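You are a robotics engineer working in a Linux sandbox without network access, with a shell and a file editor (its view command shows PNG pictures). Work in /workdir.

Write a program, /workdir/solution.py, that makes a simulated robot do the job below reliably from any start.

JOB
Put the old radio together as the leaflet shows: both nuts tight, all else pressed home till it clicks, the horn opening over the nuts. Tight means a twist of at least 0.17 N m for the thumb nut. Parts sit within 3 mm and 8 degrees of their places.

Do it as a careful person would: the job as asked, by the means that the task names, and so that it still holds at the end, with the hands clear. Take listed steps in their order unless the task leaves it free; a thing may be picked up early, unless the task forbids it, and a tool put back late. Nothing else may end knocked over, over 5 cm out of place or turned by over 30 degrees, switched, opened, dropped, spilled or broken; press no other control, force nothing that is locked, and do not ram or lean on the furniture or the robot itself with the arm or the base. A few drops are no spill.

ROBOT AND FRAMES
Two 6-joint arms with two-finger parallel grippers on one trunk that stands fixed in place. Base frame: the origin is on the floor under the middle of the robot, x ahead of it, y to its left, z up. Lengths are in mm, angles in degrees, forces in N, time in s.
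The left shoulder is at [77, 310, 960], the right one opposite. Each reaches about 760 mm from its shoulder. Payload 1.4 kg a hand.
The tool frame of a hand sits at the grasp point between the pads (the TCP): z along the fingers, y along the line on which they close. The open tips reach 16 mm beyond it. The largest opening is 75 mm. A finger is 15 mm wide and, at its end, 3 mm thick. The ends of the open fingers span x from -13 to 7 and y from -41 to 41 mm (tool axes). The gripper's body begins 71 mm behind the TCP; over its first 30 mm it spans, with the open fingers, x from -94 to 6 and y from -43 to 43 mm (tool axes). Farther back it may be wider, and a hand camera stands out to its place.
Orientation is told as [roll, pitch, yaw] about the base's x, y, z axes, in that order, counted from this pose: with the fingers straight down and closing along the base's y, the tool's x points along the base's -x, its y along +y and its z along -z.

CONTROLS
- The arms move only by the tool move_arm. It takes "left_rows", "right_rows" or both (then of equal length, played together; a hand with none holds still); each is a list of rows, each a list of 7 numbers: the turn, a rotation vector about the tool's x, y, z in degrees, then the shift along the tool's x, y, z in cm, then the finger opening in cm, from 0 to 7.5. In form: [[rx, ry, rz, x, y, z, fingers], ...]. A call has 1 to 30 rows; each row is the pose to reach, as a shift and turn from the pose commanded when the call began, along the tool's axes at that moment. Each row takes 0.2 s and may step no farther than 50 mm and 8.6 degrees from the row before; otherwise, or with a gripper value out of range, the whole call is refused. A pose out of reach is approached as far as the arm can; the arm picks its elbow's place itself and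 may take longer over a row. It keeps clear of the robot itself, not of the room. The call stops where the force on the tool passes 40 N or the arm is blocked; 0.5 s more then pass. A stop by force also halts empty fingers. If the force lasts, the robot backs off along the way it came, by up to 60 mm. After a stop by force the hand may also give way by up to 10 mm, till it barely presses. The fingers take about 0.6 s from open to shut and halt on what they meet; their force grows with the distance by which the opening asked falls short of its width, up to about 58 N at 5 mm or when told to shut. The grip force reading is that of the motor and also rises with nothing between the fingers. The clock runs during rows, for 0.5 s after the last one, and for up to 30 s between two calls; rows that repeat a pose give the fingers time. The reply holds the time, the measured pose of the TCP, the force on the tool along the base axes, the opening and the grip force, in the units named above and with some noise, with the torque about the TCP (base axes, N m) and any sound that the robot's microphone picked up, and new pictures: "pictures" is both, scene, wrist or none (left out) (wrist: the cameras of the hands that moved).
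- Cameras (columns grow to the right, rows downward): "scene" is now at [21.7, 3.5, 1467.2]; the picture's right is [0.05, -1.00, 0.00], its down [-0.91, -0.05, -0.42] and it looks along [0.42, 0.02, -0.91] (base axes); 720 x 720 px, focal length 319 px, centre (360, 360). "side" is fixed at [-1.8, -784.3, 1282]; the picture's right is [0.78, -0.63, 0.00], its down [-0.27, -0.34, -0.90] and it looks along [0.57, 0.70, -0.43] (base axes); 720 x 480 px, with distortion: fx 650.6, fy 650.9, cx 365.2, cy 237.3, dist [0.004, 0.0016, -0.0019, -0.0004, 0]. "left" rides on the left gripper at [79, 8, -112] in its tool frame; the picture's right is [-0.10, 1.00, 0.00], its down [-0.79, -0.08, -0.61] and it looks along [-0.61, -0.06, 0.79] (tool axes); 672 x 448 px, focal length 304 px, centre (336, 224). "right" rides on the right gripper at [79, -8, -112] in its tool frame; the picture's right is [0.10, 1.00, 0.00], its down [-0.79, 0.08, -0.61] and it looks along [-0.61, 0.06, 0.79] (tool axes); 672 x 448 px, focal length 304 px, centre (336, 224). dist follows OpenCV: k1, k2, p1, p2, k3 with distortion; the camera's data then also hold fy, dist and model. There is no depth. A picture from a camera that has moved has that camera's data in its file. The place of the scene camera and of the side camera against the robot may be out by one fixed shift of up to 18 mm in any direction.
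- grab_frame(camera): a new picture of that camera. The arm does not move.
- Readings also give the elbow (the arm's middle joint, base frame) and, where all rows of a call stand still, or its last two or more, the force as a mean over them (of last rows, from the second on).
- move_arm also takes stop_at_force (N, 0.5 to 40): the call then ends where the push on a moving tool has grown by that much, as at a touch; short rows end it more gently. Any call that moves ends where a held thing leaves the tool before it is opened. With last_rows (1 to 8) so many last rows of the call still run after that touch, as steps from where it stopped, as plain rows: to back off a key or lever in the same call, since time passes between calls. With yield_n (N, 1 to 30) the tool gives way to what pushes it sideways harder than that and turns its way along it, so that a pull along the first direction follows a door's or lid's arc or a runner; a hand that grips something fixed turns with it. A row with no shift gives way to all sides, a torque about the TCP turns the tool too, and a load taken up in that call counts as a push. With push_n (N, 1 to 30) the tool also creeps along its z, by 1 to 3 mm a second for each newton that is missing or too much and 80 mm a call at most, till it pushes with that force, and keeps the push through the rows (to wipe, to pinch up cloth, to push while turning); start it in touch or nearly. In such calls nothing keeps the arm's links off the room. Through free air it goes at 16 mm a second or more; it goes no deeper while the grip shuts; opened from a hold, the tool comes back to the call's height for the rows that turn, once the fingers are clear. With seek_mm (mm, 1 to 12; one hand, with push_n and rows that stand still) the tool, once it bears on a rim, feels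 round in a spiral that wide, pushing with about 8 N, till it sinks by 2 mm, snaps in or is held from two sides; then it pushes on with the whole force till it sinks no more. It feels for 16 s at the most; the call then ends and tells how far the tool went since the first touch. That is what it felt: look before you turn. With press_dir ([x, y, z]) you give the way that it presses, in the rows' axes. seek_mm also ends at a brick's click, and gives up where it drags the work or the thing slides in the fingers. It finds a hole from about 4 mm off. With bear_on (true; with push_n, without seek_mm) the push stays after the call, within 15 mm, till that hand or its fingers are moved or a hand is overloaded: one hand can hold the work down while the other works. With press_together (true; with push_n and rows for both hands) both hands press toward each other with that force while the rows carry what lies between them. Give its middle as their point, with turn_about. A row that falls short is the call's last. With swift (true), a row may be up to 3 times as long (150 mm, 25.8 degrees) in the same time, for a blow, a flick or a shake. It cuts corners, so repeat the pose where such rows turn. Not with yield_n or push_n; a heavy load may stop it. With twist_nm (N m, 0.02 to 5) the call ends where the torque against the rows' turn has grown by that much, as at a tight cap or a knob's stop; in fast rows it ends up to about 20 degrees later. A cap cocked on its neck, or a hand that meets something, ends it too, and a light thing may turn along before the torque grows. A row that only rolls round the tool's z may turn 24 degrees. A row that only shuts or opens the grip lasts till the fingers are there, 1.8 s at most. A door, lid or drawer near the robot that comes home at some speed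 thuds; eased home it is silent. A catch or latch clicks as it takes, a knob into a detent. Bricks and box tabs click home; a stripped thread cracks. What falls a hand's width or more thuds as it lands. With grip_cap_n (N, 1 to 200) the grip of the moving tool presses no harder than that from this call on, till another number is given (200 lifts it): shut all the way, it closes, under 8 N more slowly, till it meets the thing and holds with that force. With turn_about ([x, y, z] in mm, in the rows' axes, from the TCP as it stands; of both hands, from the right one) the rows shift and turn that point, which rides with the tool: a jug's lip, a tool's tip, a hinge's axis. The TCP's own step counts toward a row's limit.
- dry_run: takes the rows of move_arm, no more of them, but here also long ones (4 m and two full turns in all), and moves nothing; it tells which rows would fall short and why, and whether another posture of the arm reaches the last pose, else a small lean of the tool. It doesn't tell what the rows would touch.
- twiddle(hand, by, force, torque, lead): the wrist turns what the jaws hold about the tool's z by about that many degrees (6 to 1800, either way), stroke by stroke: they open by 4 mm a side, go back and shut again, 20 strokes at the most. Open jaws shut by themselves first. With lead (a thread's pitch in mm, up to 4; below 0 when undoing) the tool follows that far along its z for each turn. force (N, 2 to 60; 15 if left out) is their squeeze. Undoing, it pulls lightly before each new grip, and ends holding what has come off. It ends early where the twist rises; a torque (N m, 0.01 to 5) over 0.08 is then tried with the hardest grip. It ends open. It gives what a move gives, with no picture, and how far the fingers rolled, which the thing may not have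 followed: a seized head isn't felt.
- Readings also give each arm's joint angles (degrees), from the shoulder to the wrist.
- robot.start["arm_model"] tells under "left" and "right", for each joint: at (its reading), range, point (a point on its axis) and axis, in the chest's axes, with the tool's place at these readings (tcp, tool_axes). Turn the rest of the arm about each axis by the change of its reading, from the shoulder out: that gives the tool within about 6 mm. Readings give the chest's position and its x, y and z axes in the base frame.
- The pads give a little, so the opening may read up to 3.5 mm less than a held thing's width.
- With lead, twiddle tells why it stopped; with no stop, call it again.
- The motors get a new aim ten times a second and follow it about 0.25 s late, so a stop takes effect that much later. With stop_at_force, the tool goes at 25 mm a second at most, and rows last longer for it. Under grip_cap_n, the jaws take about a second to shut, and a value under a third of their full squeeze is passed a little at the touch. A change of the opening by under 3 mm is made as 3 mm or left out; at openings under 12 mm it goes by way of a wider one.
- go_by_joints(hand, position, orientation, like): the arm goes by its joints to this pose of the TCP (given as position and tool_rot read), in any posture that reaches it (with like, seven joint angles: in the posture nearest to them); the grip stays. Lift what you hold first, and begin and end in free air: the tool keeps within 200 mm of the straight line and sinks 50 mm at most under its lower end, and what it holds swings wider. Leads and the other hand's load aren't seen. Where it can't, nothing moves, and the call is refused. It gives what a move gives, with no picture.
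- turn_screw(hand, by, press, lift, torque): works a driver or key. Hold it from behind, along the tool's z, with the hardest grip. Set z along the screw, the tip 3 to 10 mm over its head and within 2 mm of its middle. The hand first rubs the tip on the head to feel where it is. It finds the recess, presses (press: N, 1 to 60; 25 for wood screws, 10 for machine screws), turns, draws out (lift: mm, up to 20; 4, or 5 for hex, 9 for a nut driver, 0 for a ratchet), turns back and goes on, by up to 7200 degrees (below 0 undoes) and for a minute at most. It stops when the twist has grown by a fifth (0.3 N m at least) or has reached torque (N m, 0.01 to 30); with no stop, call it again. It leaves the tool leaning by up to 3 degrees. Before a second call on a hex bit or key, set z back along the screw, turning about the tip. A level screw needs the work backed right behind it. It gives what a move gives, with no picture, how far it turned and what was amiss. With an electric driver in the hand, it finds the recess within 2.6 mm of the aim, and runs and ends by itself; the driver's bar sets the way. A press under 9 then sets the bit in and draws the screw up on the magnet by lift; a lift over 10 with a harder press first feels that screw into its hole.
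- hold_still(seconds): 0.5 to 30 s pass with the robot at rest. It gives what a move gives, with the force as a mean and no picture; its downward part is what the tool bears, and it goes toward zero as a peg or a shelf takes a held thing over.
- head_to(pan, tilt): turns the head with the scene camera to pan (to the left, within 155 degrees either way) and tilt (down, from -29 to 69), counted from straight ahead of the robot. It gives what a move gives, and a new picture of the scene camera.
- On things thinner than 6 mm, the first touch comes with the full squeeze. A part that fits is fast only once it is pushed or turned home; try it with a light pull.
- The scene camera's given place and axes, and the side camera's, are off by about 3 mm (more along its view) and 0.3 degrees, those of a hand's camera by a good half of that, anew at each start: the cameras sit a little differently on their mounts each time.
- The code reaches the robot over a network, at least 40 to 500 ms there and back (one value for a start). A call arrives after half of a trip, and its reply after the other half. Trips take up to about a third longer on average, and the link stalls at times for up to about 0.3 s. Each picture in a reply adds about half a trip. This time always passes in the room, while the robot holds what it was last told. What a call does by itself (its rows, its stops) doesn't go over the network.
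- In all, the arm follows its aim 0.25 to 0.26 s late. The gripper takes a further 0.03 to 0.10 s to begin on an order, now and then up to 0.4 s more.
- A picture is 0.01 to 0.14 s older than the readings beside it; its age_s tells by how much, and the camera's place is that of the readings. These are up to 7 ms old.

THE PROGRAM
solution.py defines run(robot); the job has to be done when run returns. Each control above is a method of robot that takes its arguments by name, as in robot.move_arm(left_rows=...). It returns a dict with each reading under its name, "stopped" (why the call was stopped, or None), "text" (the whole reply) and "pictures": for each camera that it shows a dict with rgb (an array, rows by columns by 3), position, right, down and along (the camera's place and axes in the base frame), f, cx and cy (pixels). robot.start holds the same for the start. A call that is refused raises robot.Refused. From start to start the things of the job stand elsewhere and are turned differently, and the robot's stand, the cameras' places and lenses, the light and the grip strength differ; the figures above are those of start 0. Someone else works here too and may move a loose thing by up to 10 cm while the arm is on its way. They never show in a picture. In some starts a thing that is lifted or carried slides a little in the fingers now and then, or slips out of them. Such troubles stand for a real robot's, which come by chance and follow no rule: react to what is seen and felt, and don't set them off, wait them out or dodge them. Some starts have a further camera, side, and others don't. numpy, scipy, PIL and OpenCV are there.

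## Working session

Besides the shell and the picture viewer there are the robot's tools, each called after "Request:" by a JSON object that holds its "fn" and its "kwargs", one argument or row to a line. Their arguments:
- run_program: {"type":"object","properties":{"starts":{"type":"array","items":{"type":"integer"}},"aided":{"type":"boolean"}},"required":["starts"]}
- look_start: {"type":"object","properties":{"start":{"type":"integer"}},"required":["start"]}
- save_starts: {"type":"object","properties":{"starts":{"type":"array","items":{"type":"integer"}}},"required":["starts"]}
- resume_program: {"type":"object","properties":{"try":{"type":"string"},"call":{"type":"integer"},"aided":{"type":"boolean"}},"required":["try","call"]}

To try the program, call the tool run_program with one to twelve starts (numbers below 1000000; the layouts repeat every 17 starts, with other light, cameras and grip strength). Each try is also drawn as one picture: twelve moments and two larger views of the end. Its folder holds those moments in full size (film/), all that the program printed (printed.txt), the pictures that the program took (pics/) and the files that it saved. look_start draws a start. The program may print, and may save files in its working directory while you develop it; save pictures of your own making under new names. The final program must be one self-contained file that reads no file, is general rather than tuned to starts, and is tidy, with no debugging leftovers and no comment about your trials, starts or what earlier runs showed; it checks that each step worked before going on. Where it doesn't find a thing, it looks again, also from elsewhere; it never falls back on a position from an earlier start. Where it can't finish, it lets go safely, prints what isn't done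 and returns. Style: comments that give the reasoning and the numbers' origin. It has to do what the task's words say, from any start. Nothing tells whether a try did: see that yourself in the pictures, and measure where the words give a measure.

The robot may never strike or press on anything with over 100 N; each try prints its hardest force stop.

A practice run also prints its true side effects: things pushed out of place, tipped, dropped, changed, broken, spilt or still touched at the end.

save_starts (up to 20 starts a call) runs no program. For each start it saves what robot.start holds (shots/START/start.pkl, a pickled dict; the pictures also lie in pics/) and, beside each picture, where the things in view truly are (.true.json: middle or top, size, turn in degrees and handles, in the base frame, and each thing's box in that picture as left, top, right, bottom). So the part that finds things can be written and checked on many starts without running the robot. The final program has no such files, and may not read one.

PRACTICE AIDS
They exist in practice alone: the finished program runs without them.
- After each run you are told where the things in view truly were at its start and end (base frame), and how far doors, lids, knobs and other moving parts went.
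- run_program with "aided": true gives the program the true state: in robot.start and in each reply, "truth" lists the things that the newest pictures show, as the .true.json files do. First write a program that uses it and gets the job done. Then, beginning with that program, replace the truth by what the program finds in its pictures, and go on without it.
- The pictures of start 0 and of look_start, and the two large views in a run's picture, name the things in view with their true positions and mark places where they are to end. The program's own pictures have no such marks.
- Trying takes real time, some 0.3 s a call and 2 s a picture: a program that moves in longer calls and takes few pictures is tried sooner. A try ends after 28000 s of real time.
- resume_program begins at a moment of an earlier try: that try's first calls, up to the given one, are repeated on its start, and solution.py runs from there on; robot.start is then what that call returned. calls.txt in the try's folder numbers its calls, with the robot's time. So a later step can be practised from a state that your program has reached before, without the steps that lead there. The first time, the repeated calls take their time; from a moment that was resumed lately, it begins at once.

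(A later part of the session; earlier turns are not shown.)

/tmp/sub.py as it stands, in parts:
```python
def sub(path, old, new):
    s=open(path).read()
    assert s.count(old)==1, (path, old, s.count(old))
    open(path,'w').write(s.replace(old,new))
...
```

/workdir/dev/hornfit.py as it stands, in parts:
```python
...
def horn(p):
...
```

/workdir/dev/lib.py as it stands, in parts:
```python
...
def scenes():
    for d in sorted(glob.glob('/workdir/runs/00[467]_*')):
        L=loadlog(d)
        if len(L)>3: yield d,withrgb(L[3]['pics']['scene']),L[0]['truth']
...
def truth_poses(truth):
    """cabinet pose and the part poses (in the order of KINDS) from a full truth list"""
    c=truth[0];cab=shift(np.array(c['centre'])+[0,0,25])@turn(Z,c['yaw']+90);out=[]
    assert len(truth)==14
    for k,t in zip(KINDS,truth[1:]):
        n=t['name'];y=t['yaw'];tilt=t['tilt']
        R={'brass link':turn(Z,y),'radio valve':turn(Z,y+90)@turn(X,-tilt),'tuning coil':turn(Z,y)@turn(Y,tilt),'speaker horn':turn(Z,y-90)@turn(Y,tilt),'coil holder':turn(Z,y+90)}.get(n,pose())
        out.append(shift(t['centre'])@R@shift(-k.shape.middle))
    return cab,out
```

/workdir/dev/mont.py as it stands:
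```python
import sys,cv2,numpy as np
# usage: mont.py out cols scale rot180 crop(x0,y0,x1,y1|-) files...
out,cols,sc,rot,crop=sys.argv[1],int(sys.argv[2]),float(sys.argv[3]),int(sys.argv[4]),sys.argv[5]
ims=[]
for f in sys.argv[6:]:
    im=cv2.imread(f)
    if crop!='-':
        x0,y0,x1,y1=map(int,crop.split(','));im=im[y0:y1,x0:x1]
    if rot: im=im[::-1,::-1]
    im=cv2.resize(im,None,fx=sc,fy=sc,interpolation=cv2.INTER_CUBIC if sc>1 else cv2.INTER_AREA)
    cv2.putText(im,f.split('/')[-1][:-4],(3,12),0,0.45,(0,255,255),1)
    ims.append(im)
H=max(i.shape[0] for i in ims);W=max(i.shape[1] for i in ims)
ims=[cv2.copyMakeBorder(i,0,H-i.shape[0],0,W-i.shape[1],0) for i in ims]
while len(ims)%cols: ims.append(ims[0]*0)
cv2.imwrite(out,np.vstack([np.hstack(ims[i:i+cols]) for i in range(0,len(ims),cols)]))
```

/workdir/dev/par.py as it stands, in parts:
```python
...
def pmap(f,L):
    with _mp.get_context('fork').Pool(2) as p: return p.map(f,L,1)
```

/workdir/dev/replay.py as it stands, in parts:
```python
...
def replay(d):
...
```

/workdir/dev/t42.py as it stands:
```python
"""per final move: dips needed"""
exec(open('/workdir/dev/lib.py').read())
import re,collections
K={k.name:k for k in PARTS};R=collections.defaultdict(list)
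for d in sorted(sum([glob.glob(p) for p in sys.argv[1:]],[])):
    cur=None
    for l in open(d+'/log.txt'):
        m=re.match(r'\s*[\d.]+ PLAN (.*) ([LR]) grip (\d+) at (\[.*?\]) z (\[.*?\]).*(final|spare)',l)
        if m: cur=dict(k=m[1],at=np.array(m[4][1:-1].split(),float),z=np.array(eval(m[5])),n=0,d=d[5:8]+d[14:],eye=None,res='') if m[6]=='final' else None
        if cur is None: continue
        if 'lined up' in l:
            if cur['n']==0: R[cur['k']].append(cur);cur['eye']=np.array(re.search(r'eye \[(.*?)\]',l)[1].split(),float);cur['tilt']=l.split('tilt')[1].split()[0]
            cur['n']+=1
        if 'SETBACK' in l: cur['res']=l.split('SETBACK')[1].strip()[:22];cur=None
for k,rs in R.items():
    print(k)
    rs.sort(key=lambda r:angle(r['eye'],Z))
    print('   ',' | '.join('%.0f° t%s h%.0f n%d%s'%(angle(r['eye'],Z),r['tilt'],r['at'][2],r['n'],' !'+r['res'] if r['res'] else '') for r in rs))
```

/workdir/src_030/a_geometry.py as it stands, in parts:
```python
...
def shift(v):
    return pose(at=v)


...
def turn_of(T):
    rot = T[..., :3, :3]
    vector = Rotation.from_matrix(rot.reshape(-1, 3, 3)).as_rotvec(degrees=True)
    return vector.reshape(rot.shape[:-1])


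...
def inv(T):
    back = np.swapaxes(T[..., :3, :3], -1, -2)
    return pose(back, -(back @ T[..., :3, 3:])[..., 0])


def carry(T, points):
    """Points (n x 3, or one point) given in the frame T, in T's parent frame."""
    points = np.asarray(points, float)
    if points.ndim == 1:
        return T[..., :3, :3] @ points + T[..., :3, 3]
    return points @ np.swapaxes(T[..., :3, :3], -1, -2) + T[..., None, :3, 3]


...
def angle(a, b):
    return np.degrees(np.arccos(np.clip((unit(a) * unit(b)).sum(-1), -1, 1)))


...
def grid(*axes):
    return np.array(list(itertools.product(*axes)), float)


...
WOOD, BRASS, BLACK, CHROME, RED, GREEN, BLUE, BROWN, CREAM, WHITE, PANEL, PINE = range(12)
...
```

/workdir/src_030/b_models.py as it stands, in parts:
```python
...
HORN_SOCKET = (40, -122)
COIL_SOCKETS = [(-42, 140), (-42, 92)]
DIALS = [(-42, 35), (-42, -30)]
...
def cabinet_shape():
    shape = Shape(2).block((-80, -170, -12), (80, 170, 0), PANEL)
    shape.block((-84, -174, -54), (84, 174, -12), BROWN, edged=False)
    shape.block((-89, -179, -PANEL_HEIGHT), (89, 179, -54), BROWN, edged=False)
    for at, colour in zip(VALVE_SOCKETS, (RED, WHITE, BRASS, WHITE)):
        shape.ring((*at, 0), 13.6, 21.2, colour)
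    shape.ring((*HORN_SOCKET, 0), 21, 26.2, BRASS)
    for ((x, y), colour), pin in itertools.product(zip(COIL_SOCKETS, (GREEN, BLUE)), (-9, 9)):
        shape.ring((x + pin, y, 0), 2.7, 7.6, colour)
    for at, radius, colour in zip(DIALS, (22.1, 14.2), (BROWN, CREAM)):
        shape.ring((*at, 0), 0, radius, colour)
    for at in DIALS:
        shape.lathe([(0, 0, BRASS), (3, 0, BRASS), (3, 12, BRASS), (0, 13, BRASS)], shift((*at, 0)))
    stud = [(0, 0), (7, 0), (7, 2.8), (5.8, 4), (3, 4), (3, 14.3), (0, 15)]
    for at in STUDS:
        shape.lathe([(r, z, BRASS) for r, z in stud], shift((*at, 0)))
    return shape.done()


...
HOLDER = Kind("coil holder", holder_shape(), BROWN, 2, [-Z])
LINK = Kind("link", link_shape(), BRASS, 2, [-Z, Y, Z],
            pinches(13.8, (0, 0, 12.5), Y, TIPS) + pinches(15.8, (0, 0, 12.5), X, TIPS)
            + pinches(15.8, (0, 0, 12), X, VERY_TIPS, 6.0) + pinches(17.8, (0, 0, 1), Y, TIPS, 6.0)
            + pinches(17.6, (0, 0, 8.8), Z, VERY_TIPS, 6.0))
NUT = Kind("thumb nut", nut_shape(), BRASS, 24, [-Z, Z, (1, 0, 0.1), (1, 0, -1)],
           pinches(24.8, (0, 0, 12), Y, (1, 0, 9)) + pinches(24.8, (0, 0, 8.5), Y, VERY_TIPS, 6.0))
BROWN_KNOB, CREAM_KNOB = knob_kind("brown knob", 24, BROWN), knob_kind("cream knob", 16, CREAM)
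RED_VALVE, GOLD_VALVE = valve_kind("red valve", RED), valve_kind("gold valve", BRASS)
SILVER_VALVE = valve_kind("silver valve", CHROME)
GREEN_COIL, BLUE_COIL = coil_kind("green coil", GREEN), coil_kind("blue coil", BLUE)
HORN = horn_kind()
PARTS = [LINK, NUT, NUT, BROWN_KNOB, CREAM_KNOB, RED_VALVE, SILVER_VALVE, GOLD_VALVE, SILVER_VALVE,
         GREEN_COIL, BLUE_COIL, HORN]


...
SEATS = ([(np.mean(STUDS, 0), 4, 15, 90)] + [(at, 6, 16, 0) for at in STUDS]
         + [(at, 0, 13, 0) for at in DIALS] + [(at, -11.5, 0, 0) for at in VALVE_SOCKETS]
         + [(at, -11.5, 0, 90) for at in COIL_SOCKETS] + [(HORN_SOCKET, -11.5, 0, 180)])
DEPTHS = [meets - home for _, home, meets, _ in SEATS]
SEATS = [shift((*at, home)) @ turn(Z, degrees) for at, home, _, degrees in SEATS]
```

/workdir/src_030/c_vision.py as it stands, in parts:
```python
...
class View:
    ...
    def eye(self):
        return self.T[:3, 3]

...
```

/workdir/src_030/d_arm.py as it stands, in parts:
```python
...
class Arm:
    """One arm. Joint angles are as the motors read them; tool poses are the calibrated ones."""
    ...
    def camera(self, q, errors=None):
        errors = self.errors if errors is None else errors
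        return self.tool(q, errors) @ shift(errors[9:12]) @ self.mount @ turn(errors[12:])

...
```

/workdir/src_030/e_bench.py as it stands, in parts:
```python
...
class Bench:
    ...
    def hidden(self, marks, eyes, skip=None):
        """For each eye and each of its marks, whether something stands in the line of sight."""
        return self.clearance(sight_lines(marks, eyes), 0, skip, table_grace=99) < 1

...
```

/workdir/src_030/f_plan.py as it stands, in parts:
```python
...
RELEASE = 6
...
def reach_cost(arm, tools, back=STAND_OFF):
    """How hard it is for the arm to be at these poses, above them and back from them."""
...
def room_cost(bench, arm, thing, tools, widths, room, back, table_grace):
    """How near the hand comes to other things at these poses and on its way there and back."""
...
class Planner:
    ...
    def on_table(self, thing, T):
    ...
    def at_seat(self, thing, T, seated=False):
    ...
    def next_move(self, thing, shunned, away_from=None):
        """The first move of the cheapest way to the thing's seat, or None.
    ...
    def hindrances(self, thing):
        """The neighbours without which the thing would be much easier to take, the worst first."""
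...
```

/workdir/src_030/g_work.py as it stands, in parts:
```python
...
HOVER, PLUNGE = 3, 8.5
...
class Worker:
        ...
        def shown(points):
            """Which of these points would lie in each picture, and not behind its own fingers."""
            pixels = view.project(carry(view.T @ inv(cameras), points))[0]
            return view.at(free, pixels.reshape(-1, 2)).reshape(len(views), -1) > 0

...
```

```bash
cd /workdir && cat > dev/t53.py <<'EOF'
"""planner: visibility of the final moves"""
import os;os.environ['OMP_NUM_THREADS']='1';os.environ['OPENBLAS_NUM_THREADS']='1'
exec(open('/workdir/dev/lib.py').read());exec(open('/workdir/dev/replay.py').read());from par import pmap
LAST=[]
def TRACE(*a): LAST[:]=a
B=pickle.load(open('dev/benches.pkl','rb'));TR={d:t for d,p,t in scenes()}
def tilt(T): return angle(T[:3,2],-Z)*(1 if T[2,0]<0 else -1)
ONLY=[int(x) for x in os.environ.get('ONLY','').split()]
def one(d):
    b=Bench();b.cabinet,b.table,b.wall,b.rim,Ts=B[d];b.wall-=10
    cab,TT=truth_poses(TR[d]);off=b.cabinet@inv(cab)
    for th,T,T2 in zip(b.things,Ts,TT): th.T=T if th.kind not in (HOLDER,) else off@T2
    arms=[Arm(_R,'left'),Arm(_R,'right')]
    for a in arms: a.errors[8]=b.table-740
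    P=Planner(b,arms);s='L%d cab %s yaw %.0f\n'%(int(d[-2:])%17,b.cabinet[:2,3].round(),turn_of(b.cabinet)[2])
    for n,(th,seat) in enumerate(zip(b.things,SEATS)):
        if not ONLY or n in ONLY:
          s+='  %-12s'%th.kind.name
          for k in range(5):
            m=None
            for o in P.hindrances(th): m=m or P.next_move(o,0,th)
            m=m or P.next_move(th,0)
            if m is None:
                s+=' NONE take %.1f fit %.1f'%(P.on_table(th,th.T).costs.min(),P.at_seat(th,b.cabinet@seat).costs.min());break
            G=m.thing.kind.grips[m.grip]
            s+=' [%s%s w%.0f z%.0f %+.0f>%+.0f c%.1f(%.1f,%.1f)]'%('' if m.thing is th else m.thing.kind.name+' ',m.arm.name[0].upper(),m.thing.kind.widths[m.grip],G[2,3],tilt(m.start@G),tilt(m.end@G),*LAST[4:7])
            m.thing.T=m.end
            if m.final:
                H=shift((DEPTHS[n]+HOVER)*Z)@m.end;eye=(H@G@m.arm.mount)[:3,3]
                pts=carry(H,th.kind.shape.sparse);pts=pts[pts[:,2]>b.cabinet[2,3]+12]
                hid=b.hidden(pts,eye[None],th)[0];low=pts[:,2]<b.cabinet[2,3]+35
                marks=np.c_[m.end[:2,3]+grid((-9,9),(-9,9)),[b.cabinet[2,3]+17]*4]
                s+=' eye %s hid all %.2f low %.2f marks %.2f'%(carry(inv(b.cabinet),eye).round()-np.r_[seat[:2,3],0].round(),hid.mean(),hid[low].mean(),b.hidden(marks,eye[None]-4*Z,th).mean())
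                break
          s+='\n'
        th.T=None;th.place=seat
    print(s,end='',flush=True)
pmap(one,[d for d in B if len(sys.argv)==1 or str(int(d[-2:])%17) in sys.argv[1:]])
EOF
time ONLY="9 10" python dev/t53.py
```

```text
L10 cab [540.   9.] yaw -0
  green coil   [L w51 z55 +31>-60 c6.0(2.7,3.3)] eye [ -8.  69. 183.] hid all 0.00 low 0.00 marks 0.00
  blue coil    [L w32 z17 +1>+1 c21.7(2.8,1.8)] [L w51 z58 -31>+62 c10.7(2.5,8.1)] eye [  9. 146.  52.] hid all 0.59 low 0.58 marks 0.75
L15 cab [536.  57.] yaw -0
  green coil   [L w51 z51 +9>+9 c14.3(1.7,1.7)] [L w51 z59 -31>+60 c4.5(2.0,2.4)] eye [  8. 146.  49.] hid all 0.00 low 0.00 marks 0.00
  blue coil    [L w14 z60 +29>+29 c28.6(5.9,5.6)] [L w51 z58 -31>+62 c10.8(2.5,8.2)] eye [  9. 146.  52.] hid all 0.59 low 0.58 marks 0.75
L1 cab [528. -48.] yaw -0
  green coil   [L w51 z58 -31>+62 c5.1(2.7,2.4)] eye [  9. 146.  52.] hid all 0.00 low 0.00 marks 0.00
  blue coil    [L w51 z59 -31>+60 c11.7(2.3,9.4)] eye [  8. 146.  49.] hid all 0.61 low 0.61 marks 1.00
L0 cab [591. -36.] yaw -0
  green coil   [L w14 z57 +29>+29 c22.6(6.5,5.4)] [L w51 z59 -31>+60 c4.3(2.0,2.3)] eye [  8. 146.  49.] hid all 0.00 low 0.00 marks 0.00
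  blue coil    [L w51 z59 -31>+60 c12.3(2.8,9.5)] eye [  8. 146.  49.] hid all 0.61 low 0.61 marks 1.00
L3 cab [531. -29.] yaw -0
  green coil   [L w51 z56 -21>+75 c8.5(4.3,4.2)] eye [ 25. 143.  36.] hid all 0.00 low 0.00 marks 0.00
  blue coil    [L w32 z17 +1>+1 c21.0(2.1,1.8)] [L w51 z58 -31>+62 c10.7(2.5,8.2)] eye [  9. 146.  52.] hid all 0.59 low 0.58 marks 0.75
L2 cab [531.  33.] yaw 179
  green coil   [L w32 z12 +1>+1 c20.1(3.0,4.2)] [R w51 z54 +31>-67 c6.2(4.0,2.2)] eye [ 89.  69. 148.] hid all 0.00 low 0.00 marks 0.00
  blue coil    [R w51 z57 -21>-21 c23.0(2.7,2.4)] [R w51 z59 -31>+60 c11.9(2.3,9.6)] eye [ -8. 146.  49.] hid all 0.62 low 0.64 marks 1.00
L4 cab [594. -94.] yaw 0
  green coil   [L w32 z17 +1>+1 c14.4(2.0,1.9)] [L w51 z59 -31>+60 c4.3(2.0,2.2)] eye [  8. 146.  49.] hid all 0.00 low 0.00 marks 0.00
  blue coil    [L w51 z58 -31>+62 c11.1(2.6,8.5)] eye [  9. 146.  52.] hid all 0.59 low 0.58 marks 0.75
L5 cab [528. -91.] yaw -0
  green coil   [L w51 z53 +21>-71 c5.0(2.6,2.5)] eye [-47.  90. 159.] hid all 0.00 low 0.00 marks 0.00
  blue coil    [L w51 z59 -31>+60 c12.9(3.5,9.3)] eye [  8. 146.  49.] hid all 0.61 low 0.61 marks 1.00
L7 cab [586.  23.] yaw 1
  green coil   [L w51 z54 +31>-67 c7.1(4.2,2.9)] eye [-89.  69. 148.] hid all 0.00 low 0.00 marks 0.00
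  blue coil    [L w51 z58 -31>+62 c10.7(2.5,8.1)] eye [  9. 146.  52.] hid all 0.59 low 0.58 marks 0.75
L6 cab [535. -38.] yaw -0
  green coil   [L w51 z54 +31>-67 c6.4(4.1,2.3)] eye [-89.  69. 148.] hid all 0.00 low 0.00 marks 0.00
  blue coil    [L w51 z49 +1>+1 c20.1(1.6,1.5)] [L w51 z58 -31>+62 c10.8(2.5,8.2)] eye [  9. 146.  52.] hid all 0.59 low 0.58 marks 0.75
L8 cab [543.   4.] yaw -0
  green coil   [L w51 z53 +21>-75 c8.5(3.4,5.1)] eye [-80.  90. 137.] hid all 0.00 low 0.00 marks 0.00
  blue coil    [L w51 z58 -31>+62 c14.5(3.2,11.3)] eye [  6. 146.  47.] hid all 0.64 low 0.64 marks 1.00
L11 cab [581.  63.] yaw 0
  green coil   [L w14 z55 +31>-60 c12.0(6.4,5.6)] eye [-26.  69. 183.] hid all 0.00 low 0.00 marks 0.00
  blue coil    [L w51 z58 -31>+62 c11.1(2.8,8.2)] eye [  9. 146.  52.] hid all 0.59 low 0.58 marks 0.75
L9 cab [527. -14.] yaw 1
  green coil   [L w51 z58 -31>+62 c6.1(2.9,3.2)] eye [  6. 146.  47.] hid all 0.00 low 0.00 marks 0.00
  blue coil    [L w14 z49 +19>+19 c28.1(6.5,4.5)] [L w51 z58 -31>+62 c11.1(2.9,8.2)] eye [  9. 146.  52.] hid all 0.59 low 0.58 marks 0.75
L12 cab [533. -84.] yaw -1
  green coil   [R w51 z51 +11>+11 c16.2(2.3,1.8)] [L w51 z59 -31>+60 c4.8(2.6,2.2)] eye [  8. 146.  49.] hid all 0.00 low 0.00 marks 0.00
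  blue coil    [L w51 z59 -31>+60 c11.7(2.3,9.4)] eye [  8. 146.  49.] hid all 0.61 low 0.61 marks 1.00
L14 cab [543.  55.] yaw 0
  green coil   [L w51 z59 -31>+60 c6.4(4.0,2.4)] eye [  8. 146.  49.] hid all 0.00 low 0.00 marks 0.00
  blue coil    [L w51 z51 +9>+9 c20.9(1.8,2.0)] [L w51 z58 -31>+62 c10.8(2.6,8.2)] eye [  9. 146.  52.] hid all 0.59 low 0.58 marks 0.75
L16 cab [538.  19.] yaw -0
  green coil   [L w51 z58 -31>+62 c7.0(4.5,2.5)] eye [  9. 146.  52.] hid all 0.00 low 0.00 marks 0.00
  blue coil    [L w51 z51 +11>+11 c21.0(2.3,1.8)] [L w51 z58 -31>+62 c10.7(2.5,8.1)] eye [  9. 146.  52.] hid all 0.59 low 0.58 marks 0.75
real	0m21.808s
user	0m34.103s
sys	0m2.446s
```

```bash
cd /workdir && cat > dev/t54.py <<'EOF'
"""planner: alternatives at the seat"""
import os;os.environ['OMP_NUM_THREADS']='1';os.environ['OPENBLAS_NUM_THREADS']='1'
exec(open('/workdir/dev/lib.py').read());exec(open('/workdir/dev/replay.py').read());from par import pmap
B=pickle.load(open('dev/benches.pkl','rb'));TR={d:t for d,p,t in scenes()}
def tilt(T): return angle(T[:3,2],-Z)*(1 if T[2,0]<0 else -1)
N=int(os.environ.get('N',10))
def one(d):
    b=Bench();b.cabinet,b.table,b.wall,b.rim,Ts=B[d];b.wall-=10
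    arms=[Arm(_R,'left'),Arm(_R,'right')]
    for a in arms: a.errors[8]=b.table-740
    P=Planner(b,arms);s='L%d cab %s yaw %.0f\n'%(int(d[-2:])%17,b.cabinet[:2,3].round(),turn_of(b.cabinet)[2])
    for th,seat in zip(b.things[:N],SEATS): th.place=seat
    th=b.things[N];T=b.cabinet@SEATS[N];st=P.at_seat(th,T);k=th.kind;shown=[]
    for i in np.argsort(st.costs.ravel())[:150]:
        h,g=np.unravel_index(i,st.costs.shape)
        if not np.isfinite(st.costs[h,g]): break
        end=T@k.spins[st.spins[h,g]];G=k.grips[g];H=shift((DEPTHS[N]+HOVER)*Z)@end;eye=(H@G@arms[h].mount)[:3,3]
        e=carry(inv(b.cabinet),eye).round()-np.r_[SEATS[N][:2,3],0].round()
        if any(np.linalg.norm(e-x)<45 and w==k.widths[g] for x,w in shown): continue
        shown.append((e,k.widths[g]))
        pts=carry(H,k.shape.sparse);pts=pts[pts[:,2]>b.cabinet[2,3]+12];hid=b.hidden(pts,eye[None],th)[0]
        tools=(end@G)[None]
        s+='   %s g%d w%.0f z%.0f t%+.0f cost %.1f (grip %.1f reach %.1f room %.1f) eye %s hid %.2f\n'%('LR'[h],g,k.widths[g],G[2,3],tilt(end@G),st.costs[h,g],k.costs[g],reach_cost(arms[h],tools,30)[0],room_cost(b,arms[h],th,tools,k.widths[[g]],RELEASE,30,0)[0],e,hid.mean())
        if len(shown)>7: break
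    print(s,end='',flush=True)
pmap(one,[d for d in B if len(sys.argv)==1 or str(int(d[-2:])%17) in sys.argv[1:]])
EOF
python dev/t54.py 0 1 2 4 7 16; ls runs | tail -30 | tr '\n' ' '
```

```text
L1 cab [528. -48.] yaw -0
   R g176 w51 z61 t+40 cost 0.8 (grip 0.0 reach 0.1 room 0.3) eye [   8. -139.  100.] hid 0.00
   L g212 w51 z62 t+22 cost 1.0 (grip 0.3 reach 0.0 room 0.3) eye [-30.  97. 159.] hid 0.00
   L g50 w14 z74 t+20 cost 1.1 (grip 0.5 reach 0.1 room 0.4) eye [-114.    8.  155.] hid 0.00
   R g148 w51 z62 t+28 cost 1.2 (grip 0.3 reach 0.0 room 0.3) eye [ -24. -115.  142.] hid 0.00
   L g214 w51 z62 t-22 cost 1.4 (grip 0.3 reach 0.2 room 0.3) eye [-39.  54. 184.] hid 0.00
   R g48 w14 z73 t+40 cost 1.5 (grip 0.5 reach 0.0 room 0.4) eye [-135.   -8.  111.] hid 0.00
   L g175 w51 z60 t+50 cost 1.7 (grip 0.0 reach 0.0 room 0.8) eye [  8. 145.  75.] hid 0.37
   L g236 w51 z60 t-40 cost 1.7 (grip 0.7 reach 0.0 room 0.5) eye [-74.  77. 154.] hid 0.00
L0 cab [591. -36.] yaw -0
   L g212 w51 z62 t+22 cost 1.1 (grip 0.3 reach 0.1 room 0.3) eye [-30.  97. 159.] hid 0.00
   L g49 w14 z73 t+30 cost 1.4 (grip 0.5 reach 0.1 room 0.4) eye [-127.    8.  134.] hid 0.00
   R g146 w51 z61 t+44 cost 1.4 (grip 0.3 reach 0.0 room 0.3) eye [  -8. -139.  100.] hid 0.00
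   L g236 w51 z60 t-40 cost 1.7 (grip 0.7 reach 0.0 room 0.5) eye [-74.  77. 154.] hid 0.00
   L g175 w51 z60 t+50 cost 1.8 (grip 0.0 reach 0.2 room 0.8) eye [  8. 145.  75.] hid 0.37
   R g126 w51 z60 t+41 cost 1.9 (grip 0.7 reach 0.1 room 0.5) eye [-64. -97. 142.] hid 0.00
   L g238 w51 z59 t-44 cost 2.2 (grip 0.7 reach 0.3 room 0.5) eye [-86.  30. 169.] hid 0.00
   L g151 w51 z62 t-22 cost 2.3 (grip 0.3 reach 0.6 room 0.7) eye [-54. -54. 179.] hid 0.00
L2 cab [531.  33.] yaw 179
   R g49 w14 z73 t+30 cost 2.0 (grip 0.5 reach 0.7 room 0.4) eye [127.   8. 134.] hid 0.00
   R g149 w51 z62 t+22 cost 2.2 (grip 0.3 reach 0.4 room 1.0) eye [ 30.  97. 159.] hid 0.00
   L g209 w51 z61 t+44 cost 2.3 (grip 0.3 reach 0.2 room 1.0) eye [   8. -139.  100.] hid 0.00
   R g175 w51 z60 t+50 cost 2.5 (grip 0.0 reach 0.8 room 0.8) eye [ -8. 145.  75.] hid 0.39
   R g214 w51 z62 t-22 cost 3.1 (grip 0.3 reach 0.7 room 1.4) eye [ 54. -54. 179.] hid 0.00
   R g216 w51 z60 t-36 cost 4.7 (grip 0.3 reach 0.3 room 3.4) eye [ 57.  -5. 189.] hid 0.00
   R g183 w51 z60 t-30 cost 5.3 (grip 0.0 reach 1.2 room 3.4) eye [  8.  -5. 200.] hid 0.00
   L g47 w14 z73 t+50 cost 6.0 (grip 0.5 reach 0.3 room 0.6) eye [140.  -8.  87.] hid 0.21
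L4 cab [594. -94.] yaw 0
   R g147 w51 z62 t+36 cost 1.3 (grip 0.3 reach 0.0 room 0.3) eye [ -16. -129.  122.] hid 0.00
   R g48 w14 z73 t+40 cost 1.6 (grip 0.5 reach 0.1 room 0.4) eye [-135.   -8.  111.] hid 0.00
   R g127 w51 z60 t+40 cost 1.7 (grip 0.7 reach 0.0 room 0.5) eye [-74. -77. 154.] hid 0.00
   L g236 w51 z60 t-40 cost 1.7 (grip 0.7 reach 0.0 room 0.5) eye [-74.  77. 154.] hid 0.00
   R g216 w51 z60 t-36 cost 2.1 (grip 0.3 reach 0.8 room 0.3) eye [-57.   5. 189.] hid 0.00
   L g175 w51 z60 t+50 cost 2.2 (grip 0.0 reach 0.6 room 0.8) eye [  8. 145.  75.] hid 0.37
   R g184 w51 z59 t-40 cost 2.5 (grip 0.0 reach 1.0 room 0.8) eye [ -8. -21. 199.] hid 0.00
   R g149 w51 z62 t+22 cost 3.1 (grip 0.3 reach 2.1 room 0.4) eye [-30. -97. 159.] hid 0.00
L7 cab [586.  23.] yaw 1
   L g213 w51 z62 t-20 cost 1.0 (grip 0.3 reach 0.0 room 0.3) eye [-35.  77. 173.] hid 0.00
   L g49 w14 z73 t+30 cost 1.3 (grip 0.5 reach 0.0 room 0.4) eye [-127.    8.  134.] hid 0.00
   L g175 w51 z60 t+50 cost 1.7 (grip 0.0 reach 0.1 room 0.8) eye [  8. 145.  75.] hid 0.37
   L g237 w51 z60 t-41 cost 1.7 (grip 0.7 reach 0.0 room 0.5) eye [-81.  54. 163.] hid 0.00
   L g181 w51 z62 t-10 cost 1.9 (grip 0.0 reach 0.8 room 0.7) eye [ -8. -54. 190.] hid 0.00
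   L g150 w51 z62 t+20 cost 1.9 (grip 0.3 reach 0.5 room 0.5) eye [-50. -77. 168.] hid 0.00
   R g146 w51 z61 t+44 cost 1.9 (grip 0.3 reach 0.3 room 0.3) eye [  -8. -139.  100.] hid 0.00
   L g235 w51 z60 t+41 cost 2.2 (grip 0.7 reach 0.0 room 0.5) eye [-64.  97. 142.] hid 0.00
L16 cab [538.  19.] yaw -0
   L g179 w51 z63 t+10 cost 0.8 (grip 0.0 reach 0.4 room 0.3) eye [  8.  97. 163.] hid 0.00
   L g213 w51 z62 t-20 cost 1.0 (grip 0.3 reach 0.0 room 0.3) eye [-35.  77. 173.] hid 0.00
   L g50 w14 z74 t+20 cost 1.1 (grip 0.5 reach 0.0 room 0.4) eye [-114.    8.  155.] hid 0.00
   L g180 w51 z63 t+0 cost 1.2 (grip 0.0 reach 0.5 room 0.5) eye [ -8. -77. 178.] hid 0.00
   L g215 w51 z61 t-28 cost 1.4 (grip 0.3 reach 0.1 room 0.3) eye [-42.  30. 191.] hid 0.00
   R g147 w51 z62 t+36 cost 1.4 (grip 0.3 reach 0.1 room 0.3) eye [ -16. -129.  122.] hid 0.00
   L g48 w14 z73 t+40 cost 1.6 (grip 0.5 reach 0.0 room 0.4) eye [-135.    8.  111.] hid 0.00
   L g175 w51 z60 t+50 cost 1.7 (grip 0.0 reach 0.0 room 0.8) eye [  8. 145.  75.] hid 0.37
024_start55 024_start56 024_start57 024_start58 025_start48 025_start49 025_start59 025_start60 026_start50 026_start51 026_start52 026_start53 026_start54 026_start62 026_start65 026_start67 027_start54 028_start70 028_start71 028_start75 028_start79 029_start79 030_start100 030_start101 030_start102 030_start103 030_start104 030_start105 030_start106 030_start107 
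```

```bash
cd /workdir && python dev/t42.py 'runs/02[2-8]_*' 2>&1 | grep -A1 coil
```

```text
green coil
    19° t59 h55 n1 | 20° t60 h55 n1 | 21° t60 h55 n1 | 28° t58 h56 n1 | 30° t63 h49 n1 | 31° t71 h53 n1 | 31° t71 h53 n1 | 31° t65 h54 n1 | 31° t71 h53 n1 | 32° t61 h56 n9 | 32° t60 h56 n19 !it did not find its ho | 33° t67 h54 n2 | 35° t67 h54 n2 | 64° t59 h59 n1 | 64° t61 h58 n1 | 65° t61 h58 n1 | 66° t61 h58 n2 | 66° t59 h59 n1 | 66° t61 h58 n1 | 67° t60 h59 n1 | 67° t62 h58 n2 | 67° t59 h59 n1 | 68° t59 h59 n1 | 68° t62 h59 n1
blue coil
    23° t57 h57 n1 | 61° t51 h60 n1 | 64° t60 h58 n1 | 64° t61 h58 n1 | 65° t62 h58 n7 | 65° t60 h58 n2 | 65° t60 h58 n1 | 65° t59 h58 n1 | 65° t60 h58 n2 | 65° t57 h59 n2 | 65° t61 h58 n1 | 65° t62 h58 n1 | 65° t61 h58 n2 | 65° t61 h58 n1 | 65° t61 h58 n5 | 65° t61 h58 n2 | 66° t61 h58 n1 | 66° t60 h58 n1 | 66° t61 h58 n5 | 67° t60 h59 n1 | 68° t63 h58 n1 | 68° t61 h59 n1 | 70° t65 h58 n1 | 74° t69 h59 n2 !the way is out of reac | 74° t67 h59 n3
```

```bash
cd /workdir && ls v | head -50; ls; grep -ril leaflet --include=*.json shots/0 start0 2>/dev/null | head; ls runs/00[1-9]_* -d
```

```text
a.png
all0.png
all1.png
all2.png
b.png
m.png
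m1.jpg
t9.txt
dev
pics
runs
shots
solution.py
src
src_016
src_018
src_019
src_021
src_022
src_024
src_026
src_028
src_029
src_030
start0
v
runs/002_start16
runs/003_start16
runs/004_start10
runs/004_start13
runs/004_start15
runs/005_start10
runs/006_start17
runs/006_start18
runs/006_start19
runs/006_start20
runs/006_start21
runs/006_start22
runs/006_start23
runs/006_start24
runs/006_start25
runs/007_start25
runs/007_start26
runs/007_start28
runs/007_start29
runs/007_start31
runs/007_start33
runs/008_start5
runs/008_start8
runs/009_start5
runs/009_start8
```

```bash
cd /workdir; ls pics | head
```

```text
(no output)
```

View /workdir/start0/pics/000_side.png

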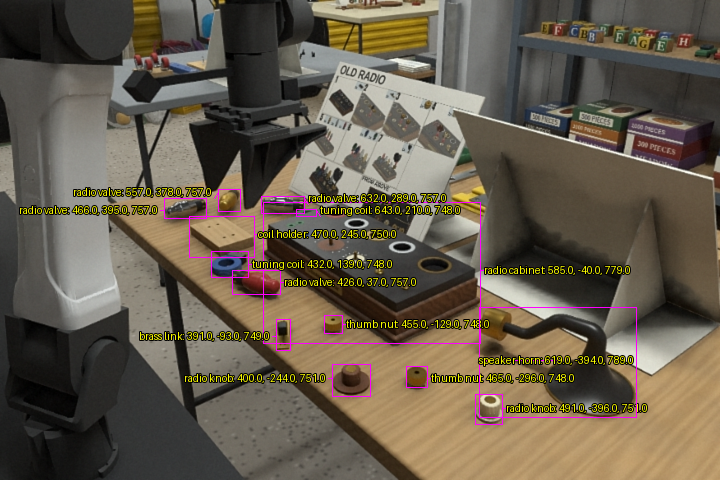

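```bash
cd /workdir && ls runs | head -12; ls runs/001* runs/001*/pics runs/002*/pics 2>/dev/null | grep -v json | head -70 | tr '\n' ' '
```

```text
002_start16
003_start16
004_start10
004_start13
004_start15
005_start10
006_start17
006_start18
006_start19
006_start20
006_start21
006_start22
runs/002_start16/pics: 000_left.png 000_right.png 000_scene.png 000_side.png 002_left.png 003_left.png 005_left.png 006_left.png 007_left.png 008_left.png 010_left.png 011_left.png 012_left.png 013_left.png 015_left.png 017_right.png 017_scene.png 018_right.png 
```

```bash
cd /workdir && python - <<'EOF'
import cv2,glob,json,numpy as np
# hand pictures that look most squarely at the leaflet
out=[]
for f in glob.glob('runs/*/pics/*.json'):
    try: j=json.load(open(f))
    except: continue
    if 'along' not in j or 'scene' in f or 'side' in f or 'true' in f: continue
    a=np.array(j['along']);p=np.array(j['position'])
    if a[0]>0.75 and p[0]>400: out.append((round(a[0],2),p.round().tolist(),f))
out.sort(key=lambda o:-o[1][0]);print(len(out));print(*out[:14],sep='\n')
EOF
python dev/mont.py v/m.png 2 1 0 - runs/002_start16/pics/01[0-3]_left.png
```

```text
1182
(np.float64(0.99), [547.0, 339.0, 1016.0], 'runs/002_start16/pics/003_left.json')
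(np.float64(0.99), [543.0, 248.0, 1015.0], 'runs/002_start16/pics/005_left.json')
(np.float64(0.99), [542.0, 239.0, 1016.0], 'runs/002_start16/pics/006_left.json')
(np.float64(0.8), [542.0, -454.0, 834.0], 'runs/024_start58/pics/787_right.json')
(np.float64(0.99), [540.0, 226.0, 1013.0], 'runs/002_start16/pics/007_left.json')
(np.float64(0.85), [535.0, -272.0, 854.0], 'runs/024_start58/pics/308_right.json')
(np.float64(0.88), [530.0, -263.0, 856.0], 'runs/028_start75/pics/316_right.json')
(np.float64(0.8), [528.0, -485.0, 834.0], 'runs/028_start75/pics/811_right.json')
(np.float64(0.75), [526.0, 372.0, 837.0], 'runs/030_start102/pics/490_left.json')
(np.float64(0.9), [526.0, 227.0, 854.0], 'runs/026_start51/pics/672_left.json')
(np.float64(0.9), [525.0, 225.0, 855.0], 'runs/030_start102/pics/646_left.json')
(np.float64(0.76), [525.0, 370.0, 845.0], 'runs/016_start0/pics/1098_left.json')
(np.float64(0.91), [524.0, 227.0, 853.0], 'runs/018_start0/pics/058_left.json')
(np.float64(0.91), [524.0, 227.0, 854.0], 'runs/019_start34/pics/617_left.json')
```

```bash
cd /workdir && python dev/mont.py v/m.png 2 1.3 1 - runs/002_start16/pics/003_left.png runs/002_start16/pics/005_left.png runs/002_start16/pics/006_left.png runs/002_start16/pics/007_left.png
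```

```text
(no output)
```

View /workdir/v/m.png

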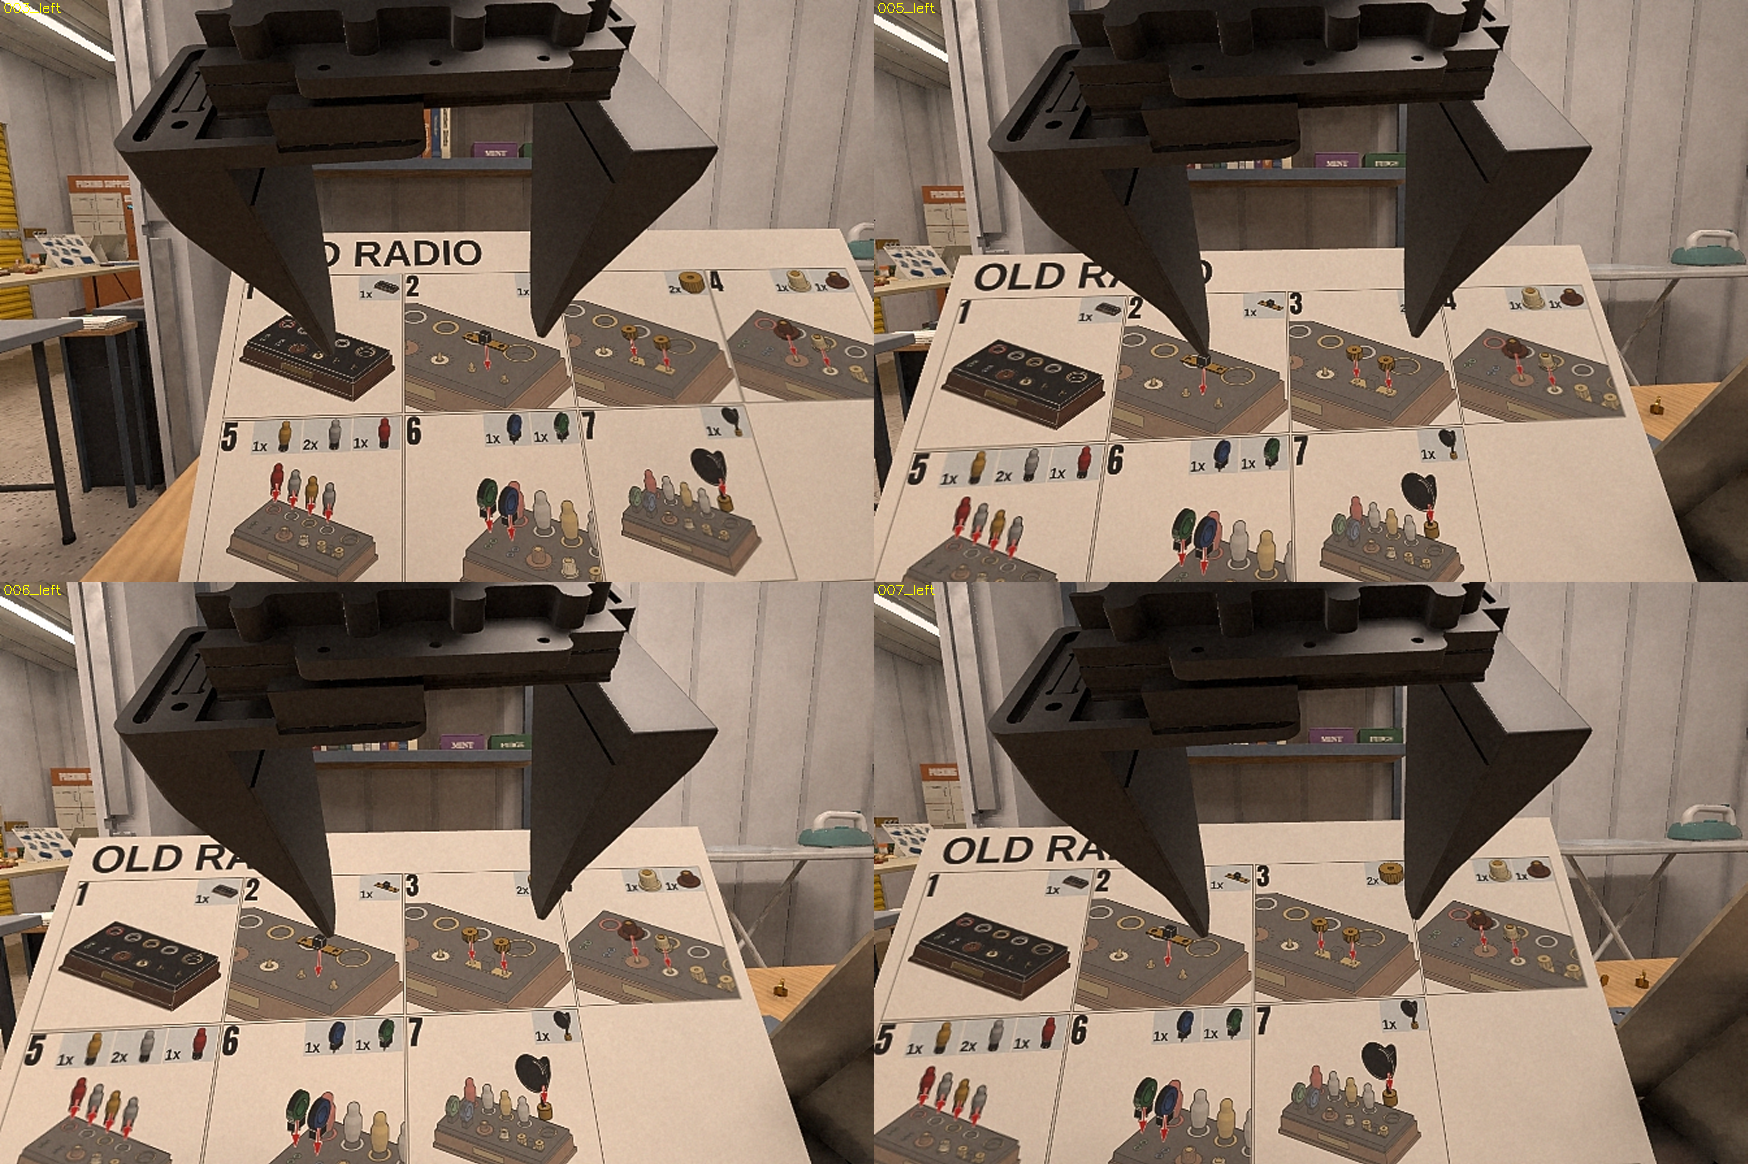

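```bash
cd /workdir && cat dev/sub.py && python - <<'EOF'
exec(open('/workdir/dev/sub.py').read())
sub(B,"COIL_SOCKETS = [(-42, 140), (-42, 92)]","COIL_SOCKETS = [(-42, 92), (-42, 140)]")
sub(B,"zip(COIL_SOCKETS, (GREEN, BLUE))","zip(COIL_SOCKETS, (BLUE, GREEN))")
sub(B,"""PARTS = [LINK, NUT, NUT, BROWN_KNOB, CREAM_KNOB, RED_VALVE, SILVER_VALVE, GOLD_VALVE, SILVER_VALVE,
         GREEN_COIL, BLUE_COIL, HORN]
""","""# The leaflet's steps: link, nuts, knobs, valves, coils, horn. The hand brings the coils in over
# the cabinet's end, so the inner one comes first: the outer one would hide it from the camera.
PARTS = [LINK, NUT, NUT, BROWN_KNOB, CREAM_KNOB, RED_VALVE, SILVER_VALVE, GOLD_VALVE, SILVER_VALVE,
         BLUE_COIL, GREEN_COIL, HORN]
""")
import pickle
Bn=pickle.load(open('dev/benches.pkl','rb'))
pickle.dump(Bn,open('dev/benches_old.pkl','wb'))
for d,v in Bn.items():
    Ts=v[4];Ts[9],Ts[10]=Ts[10],Ts[9]
pickle.dump(Bn,open('dev/benches.pkl','wb'))
sub('/workdir/dev/lib.py',"    return cab,out","    out[9],out[10]=out[10],out[9]\n    return cab,out")
EOF
ONLY="5 6 7 8 9 10" python dev/t53.py > v/t53.txt; grep -v valve v/t53.txt; grep valve v/t53.txt | grep -v "hid all 0.00 low 0.00 marks 0.00"
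```

```text
def sub(path, old, new):
    s=open(path).read()
    assert s.count(old)==1, (path, old, s.count(old))
    open(path,'w').write(s.replace(old,new))
A,B,C,D,E,F,G,ZD=['/workdir/src/'+n+'.py' for n in 'a_geometry b_models c_vision d_arm e_bench f_plan g_work z_debug'.split()]
L10 cab [540.   9.] yaw -0
  blue coil    [L w32 z17 +1>+1 c15.4(2.8,1.8)] [L w51 z59 -31>+60 c4.4(2.0,2.4)] eye [  8. 146.  49.] hid all 0.00 low 0.00 marks 0.00
  green coil   [L w51 z55 +31>-60 c6.0(2.7,3.3)] eye [ -8.  69. 183.] hid all 0.00 low 0.00 marks 0.00
L15 cab [536.  57.] yaw -0
  blue coil    [L w14 z57 +29>+29 c22.0(5.8,5.4)] [L w51 z59 -31>+60 c4.4(2.0,2.4)] eye [  8. 146.  49.] hid all 0.00 low 0.00 marks 0.00
  green coil   [L w51 z51 +9>+9 c14.3(1.7,1.7)] [L w51 z59 -31>+60 c4.5(2.0,2.4)] eye [  8. 146.  49.] hid all 0.00 low 0.00 marks 0.00
L0 cab [591. -36.] yaw -0
  blue coil    [L w51 z59 -31>+60 c5.1(2.8,2.4)] eye [  8. 146.  49.] hid all 0.00 low 0.00 marks 0.00
  green coil   [L w14 z57 +29>+29 c22.6(6.5,5.4)] [L w51 z59 -31>+60 c4.3(2.0,2.3)] eye [  8. 146.  49.] hid all 0.00 low 0.00 marks 0.00
L1 cab [528. -48.] yaw -0
  blue coil    [L w51 z59 -31>+60 c4.3(2.0,2.3)] eye [  8. 146.  49.] hid all 0.00 low 0.00 marks 0.00
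  green coil   [L w51 z58 -31>+62 c5.1(2.7,2.4)] eye [  9. 146.  52.] hid all 0.00 low 0.00 marks 0.00
L3 cab [531. -29.] yaw -0
  blue coil    [L w14 z52 +31>-61 c11.0(5.5,5.5)] eye [-48.  69. 176.] hid all 0.00 low 0.00 marks 0.00
  green coil   [L w51 z56 -21>+75 c8.5(4.3,4.2)] eye [ 25. 143.  36.] hid all 0.00 low 0.00 marks 0.00
L2 cab [531.  33.] yaw 179
  blue coil    [R w51 z57 +41>-50 c6.4(3.6,2.8)] eye [  8.  46. 193.] hid all 0.00 low 0.00 marks 0.00
  green coil   [L w32 z14 +11>+11 c19.7(3.6,2.6)] [R w51 z54 +31>-67 c6.2(3.9,2.2)] eye [ 89.  69. 148.] hid all 0.00 low 0.00 marks 0.00
L5 cab [528. -91.] yaw -0
  blue coil    [L w51 z59 -31>+60 c5.7(3.5,2.2)] eye [  8. 146.  49.] hid all 0.00 low 0.00 marks 0.00
  green coil   [L w51 z53 +21>-71 c5.0(2.6,2.5)] eye [-47.  90. 159.] hid all 0.00 low 0.00 marks 0.00
L4 cab [594. -94.] yaw 0
  blue coil    [L w51 z59 -31>+60 c4.6(2.3,2.3)] eye [  8. 146.  49.] hid all 0.00 low 0.00 marks 0.00
  green coil   [L w32 z17 +1>+1 c14.4(2.0,1.9)] [L w51 z59 -31>+60 c4.3(2.0,2.2)] eye [  8. 146.  49.] hid all 0.00 low 0.00 marks 0.00
L7 cab [586.  23.] yaw 1
  blue coil    [L w51 z59 -31>+60 c4.5(2.1,2.4)] eye [  8. 146.  49.] hid all 0.00 low 0.00 marks 0.00
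  green coil   [L w51 z54 +31>-67 c7.1(4.2,2.9)] eye [-89.  69. 148.] hid all 0.00 low 0.00 marks 0.00
L6 cab [535. -38.] yaw -0
  blue coil    [L w51 z55 +31>-62 c7.2(3.6,3.6)] eye [-51.  69. 172.] hid all 0.00 low 0.00 marks 0.00
  green coil   [L w51 z54 +31>-67 c6.4(4.1,2.3)] eye [-89.  69. 148.] hid all 0.00 low 0.00 marks 0.00
L8 cab [543.   4.] yaw -0
  blue coil    [L w51 z55 +31>-60 c8.5(5.0,3.5)] eye [ -8.  69. 183.] hid all 0.00 low 0.00 marks 0.00
  green coil   [L w51 z53 +21>-75 c8.5(3.4,5.1)] eye [-80.  90. 137.] hid all 0.00 low 0.00 marks 0.00
L11 cab [581.  63.] yaw 0
  blue coil    [L w51 z59 -31>+60 c4.5(2.0,2.4)] eye [  8. 146.  49.] hid all 0.00 low 0.00 marks 0.00
  green coil   [L w51 z57 +41>-50 c7.1(4.4,2.8)] eye [ -8.  46. 193.] hid all 0.00 low 0.00 marks 0.00
L9 cab [527. -14.] yaw 1
  blue coil    [L w14 z49 +19>+19 c21.8(6.1,4.5)] [L w51 z59 -31>+60 c4.4(2.1,2.3)] eye [  8. 146.  49.] hid all 0.00 low 0.00 marks 0.00
  green coil   [L w51 z58 -31>+62 c6.1(2.9,3.2)] eye [  6. 146.  47.] hid all 0.00 low 0.00 marks 0.00
L12 cab [533. -84.] yaw -1
  blue coil    [L w51 z59 -31>+60 c4.5(2.3,2.2)] eye [  8. 146.  49.] hid all 0.00 low 0.00 marks 0.00
  green coil   [R w51 z51 +11>+11 c16.2(2.3,1.8)] [L w51 z59 -31>+60 c4.8(2.6,2.2)] eye [  8. 146.  49.] hid all 0.00 low 0.00 marks 0.00
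L14 cab [543.  55.] yaw 0
  blue coil    [L w51 z51 +9>+9 c14.3(1.8,1.7)] [L w51 z59 -31>+60 c4.4(2.0,2.4)] eye [  8. 146.  49.] hid all 0.00 low 0.00 marks 0.00
  green coil   [L w51 z59 -31>+60 c6.4(4.0,2.4)] eye [  8. 146.  49.] hid all 0.00 low 0.00 marks 0.00
L16 cab [538.  19.] yaw -0
  blue coil    [L w51 z55 +31>-60 c6.3(2.8,3.5)] eye [ -8.  69. 183.] hid all 0.00 low 0.00 marks 0.00
  green coil   [L w51 z58 -31>+62 c6.3(3.7,2.5)] eye [  9. 146.  52.] hid all 0.00 low 0.00 marks 0.00
```

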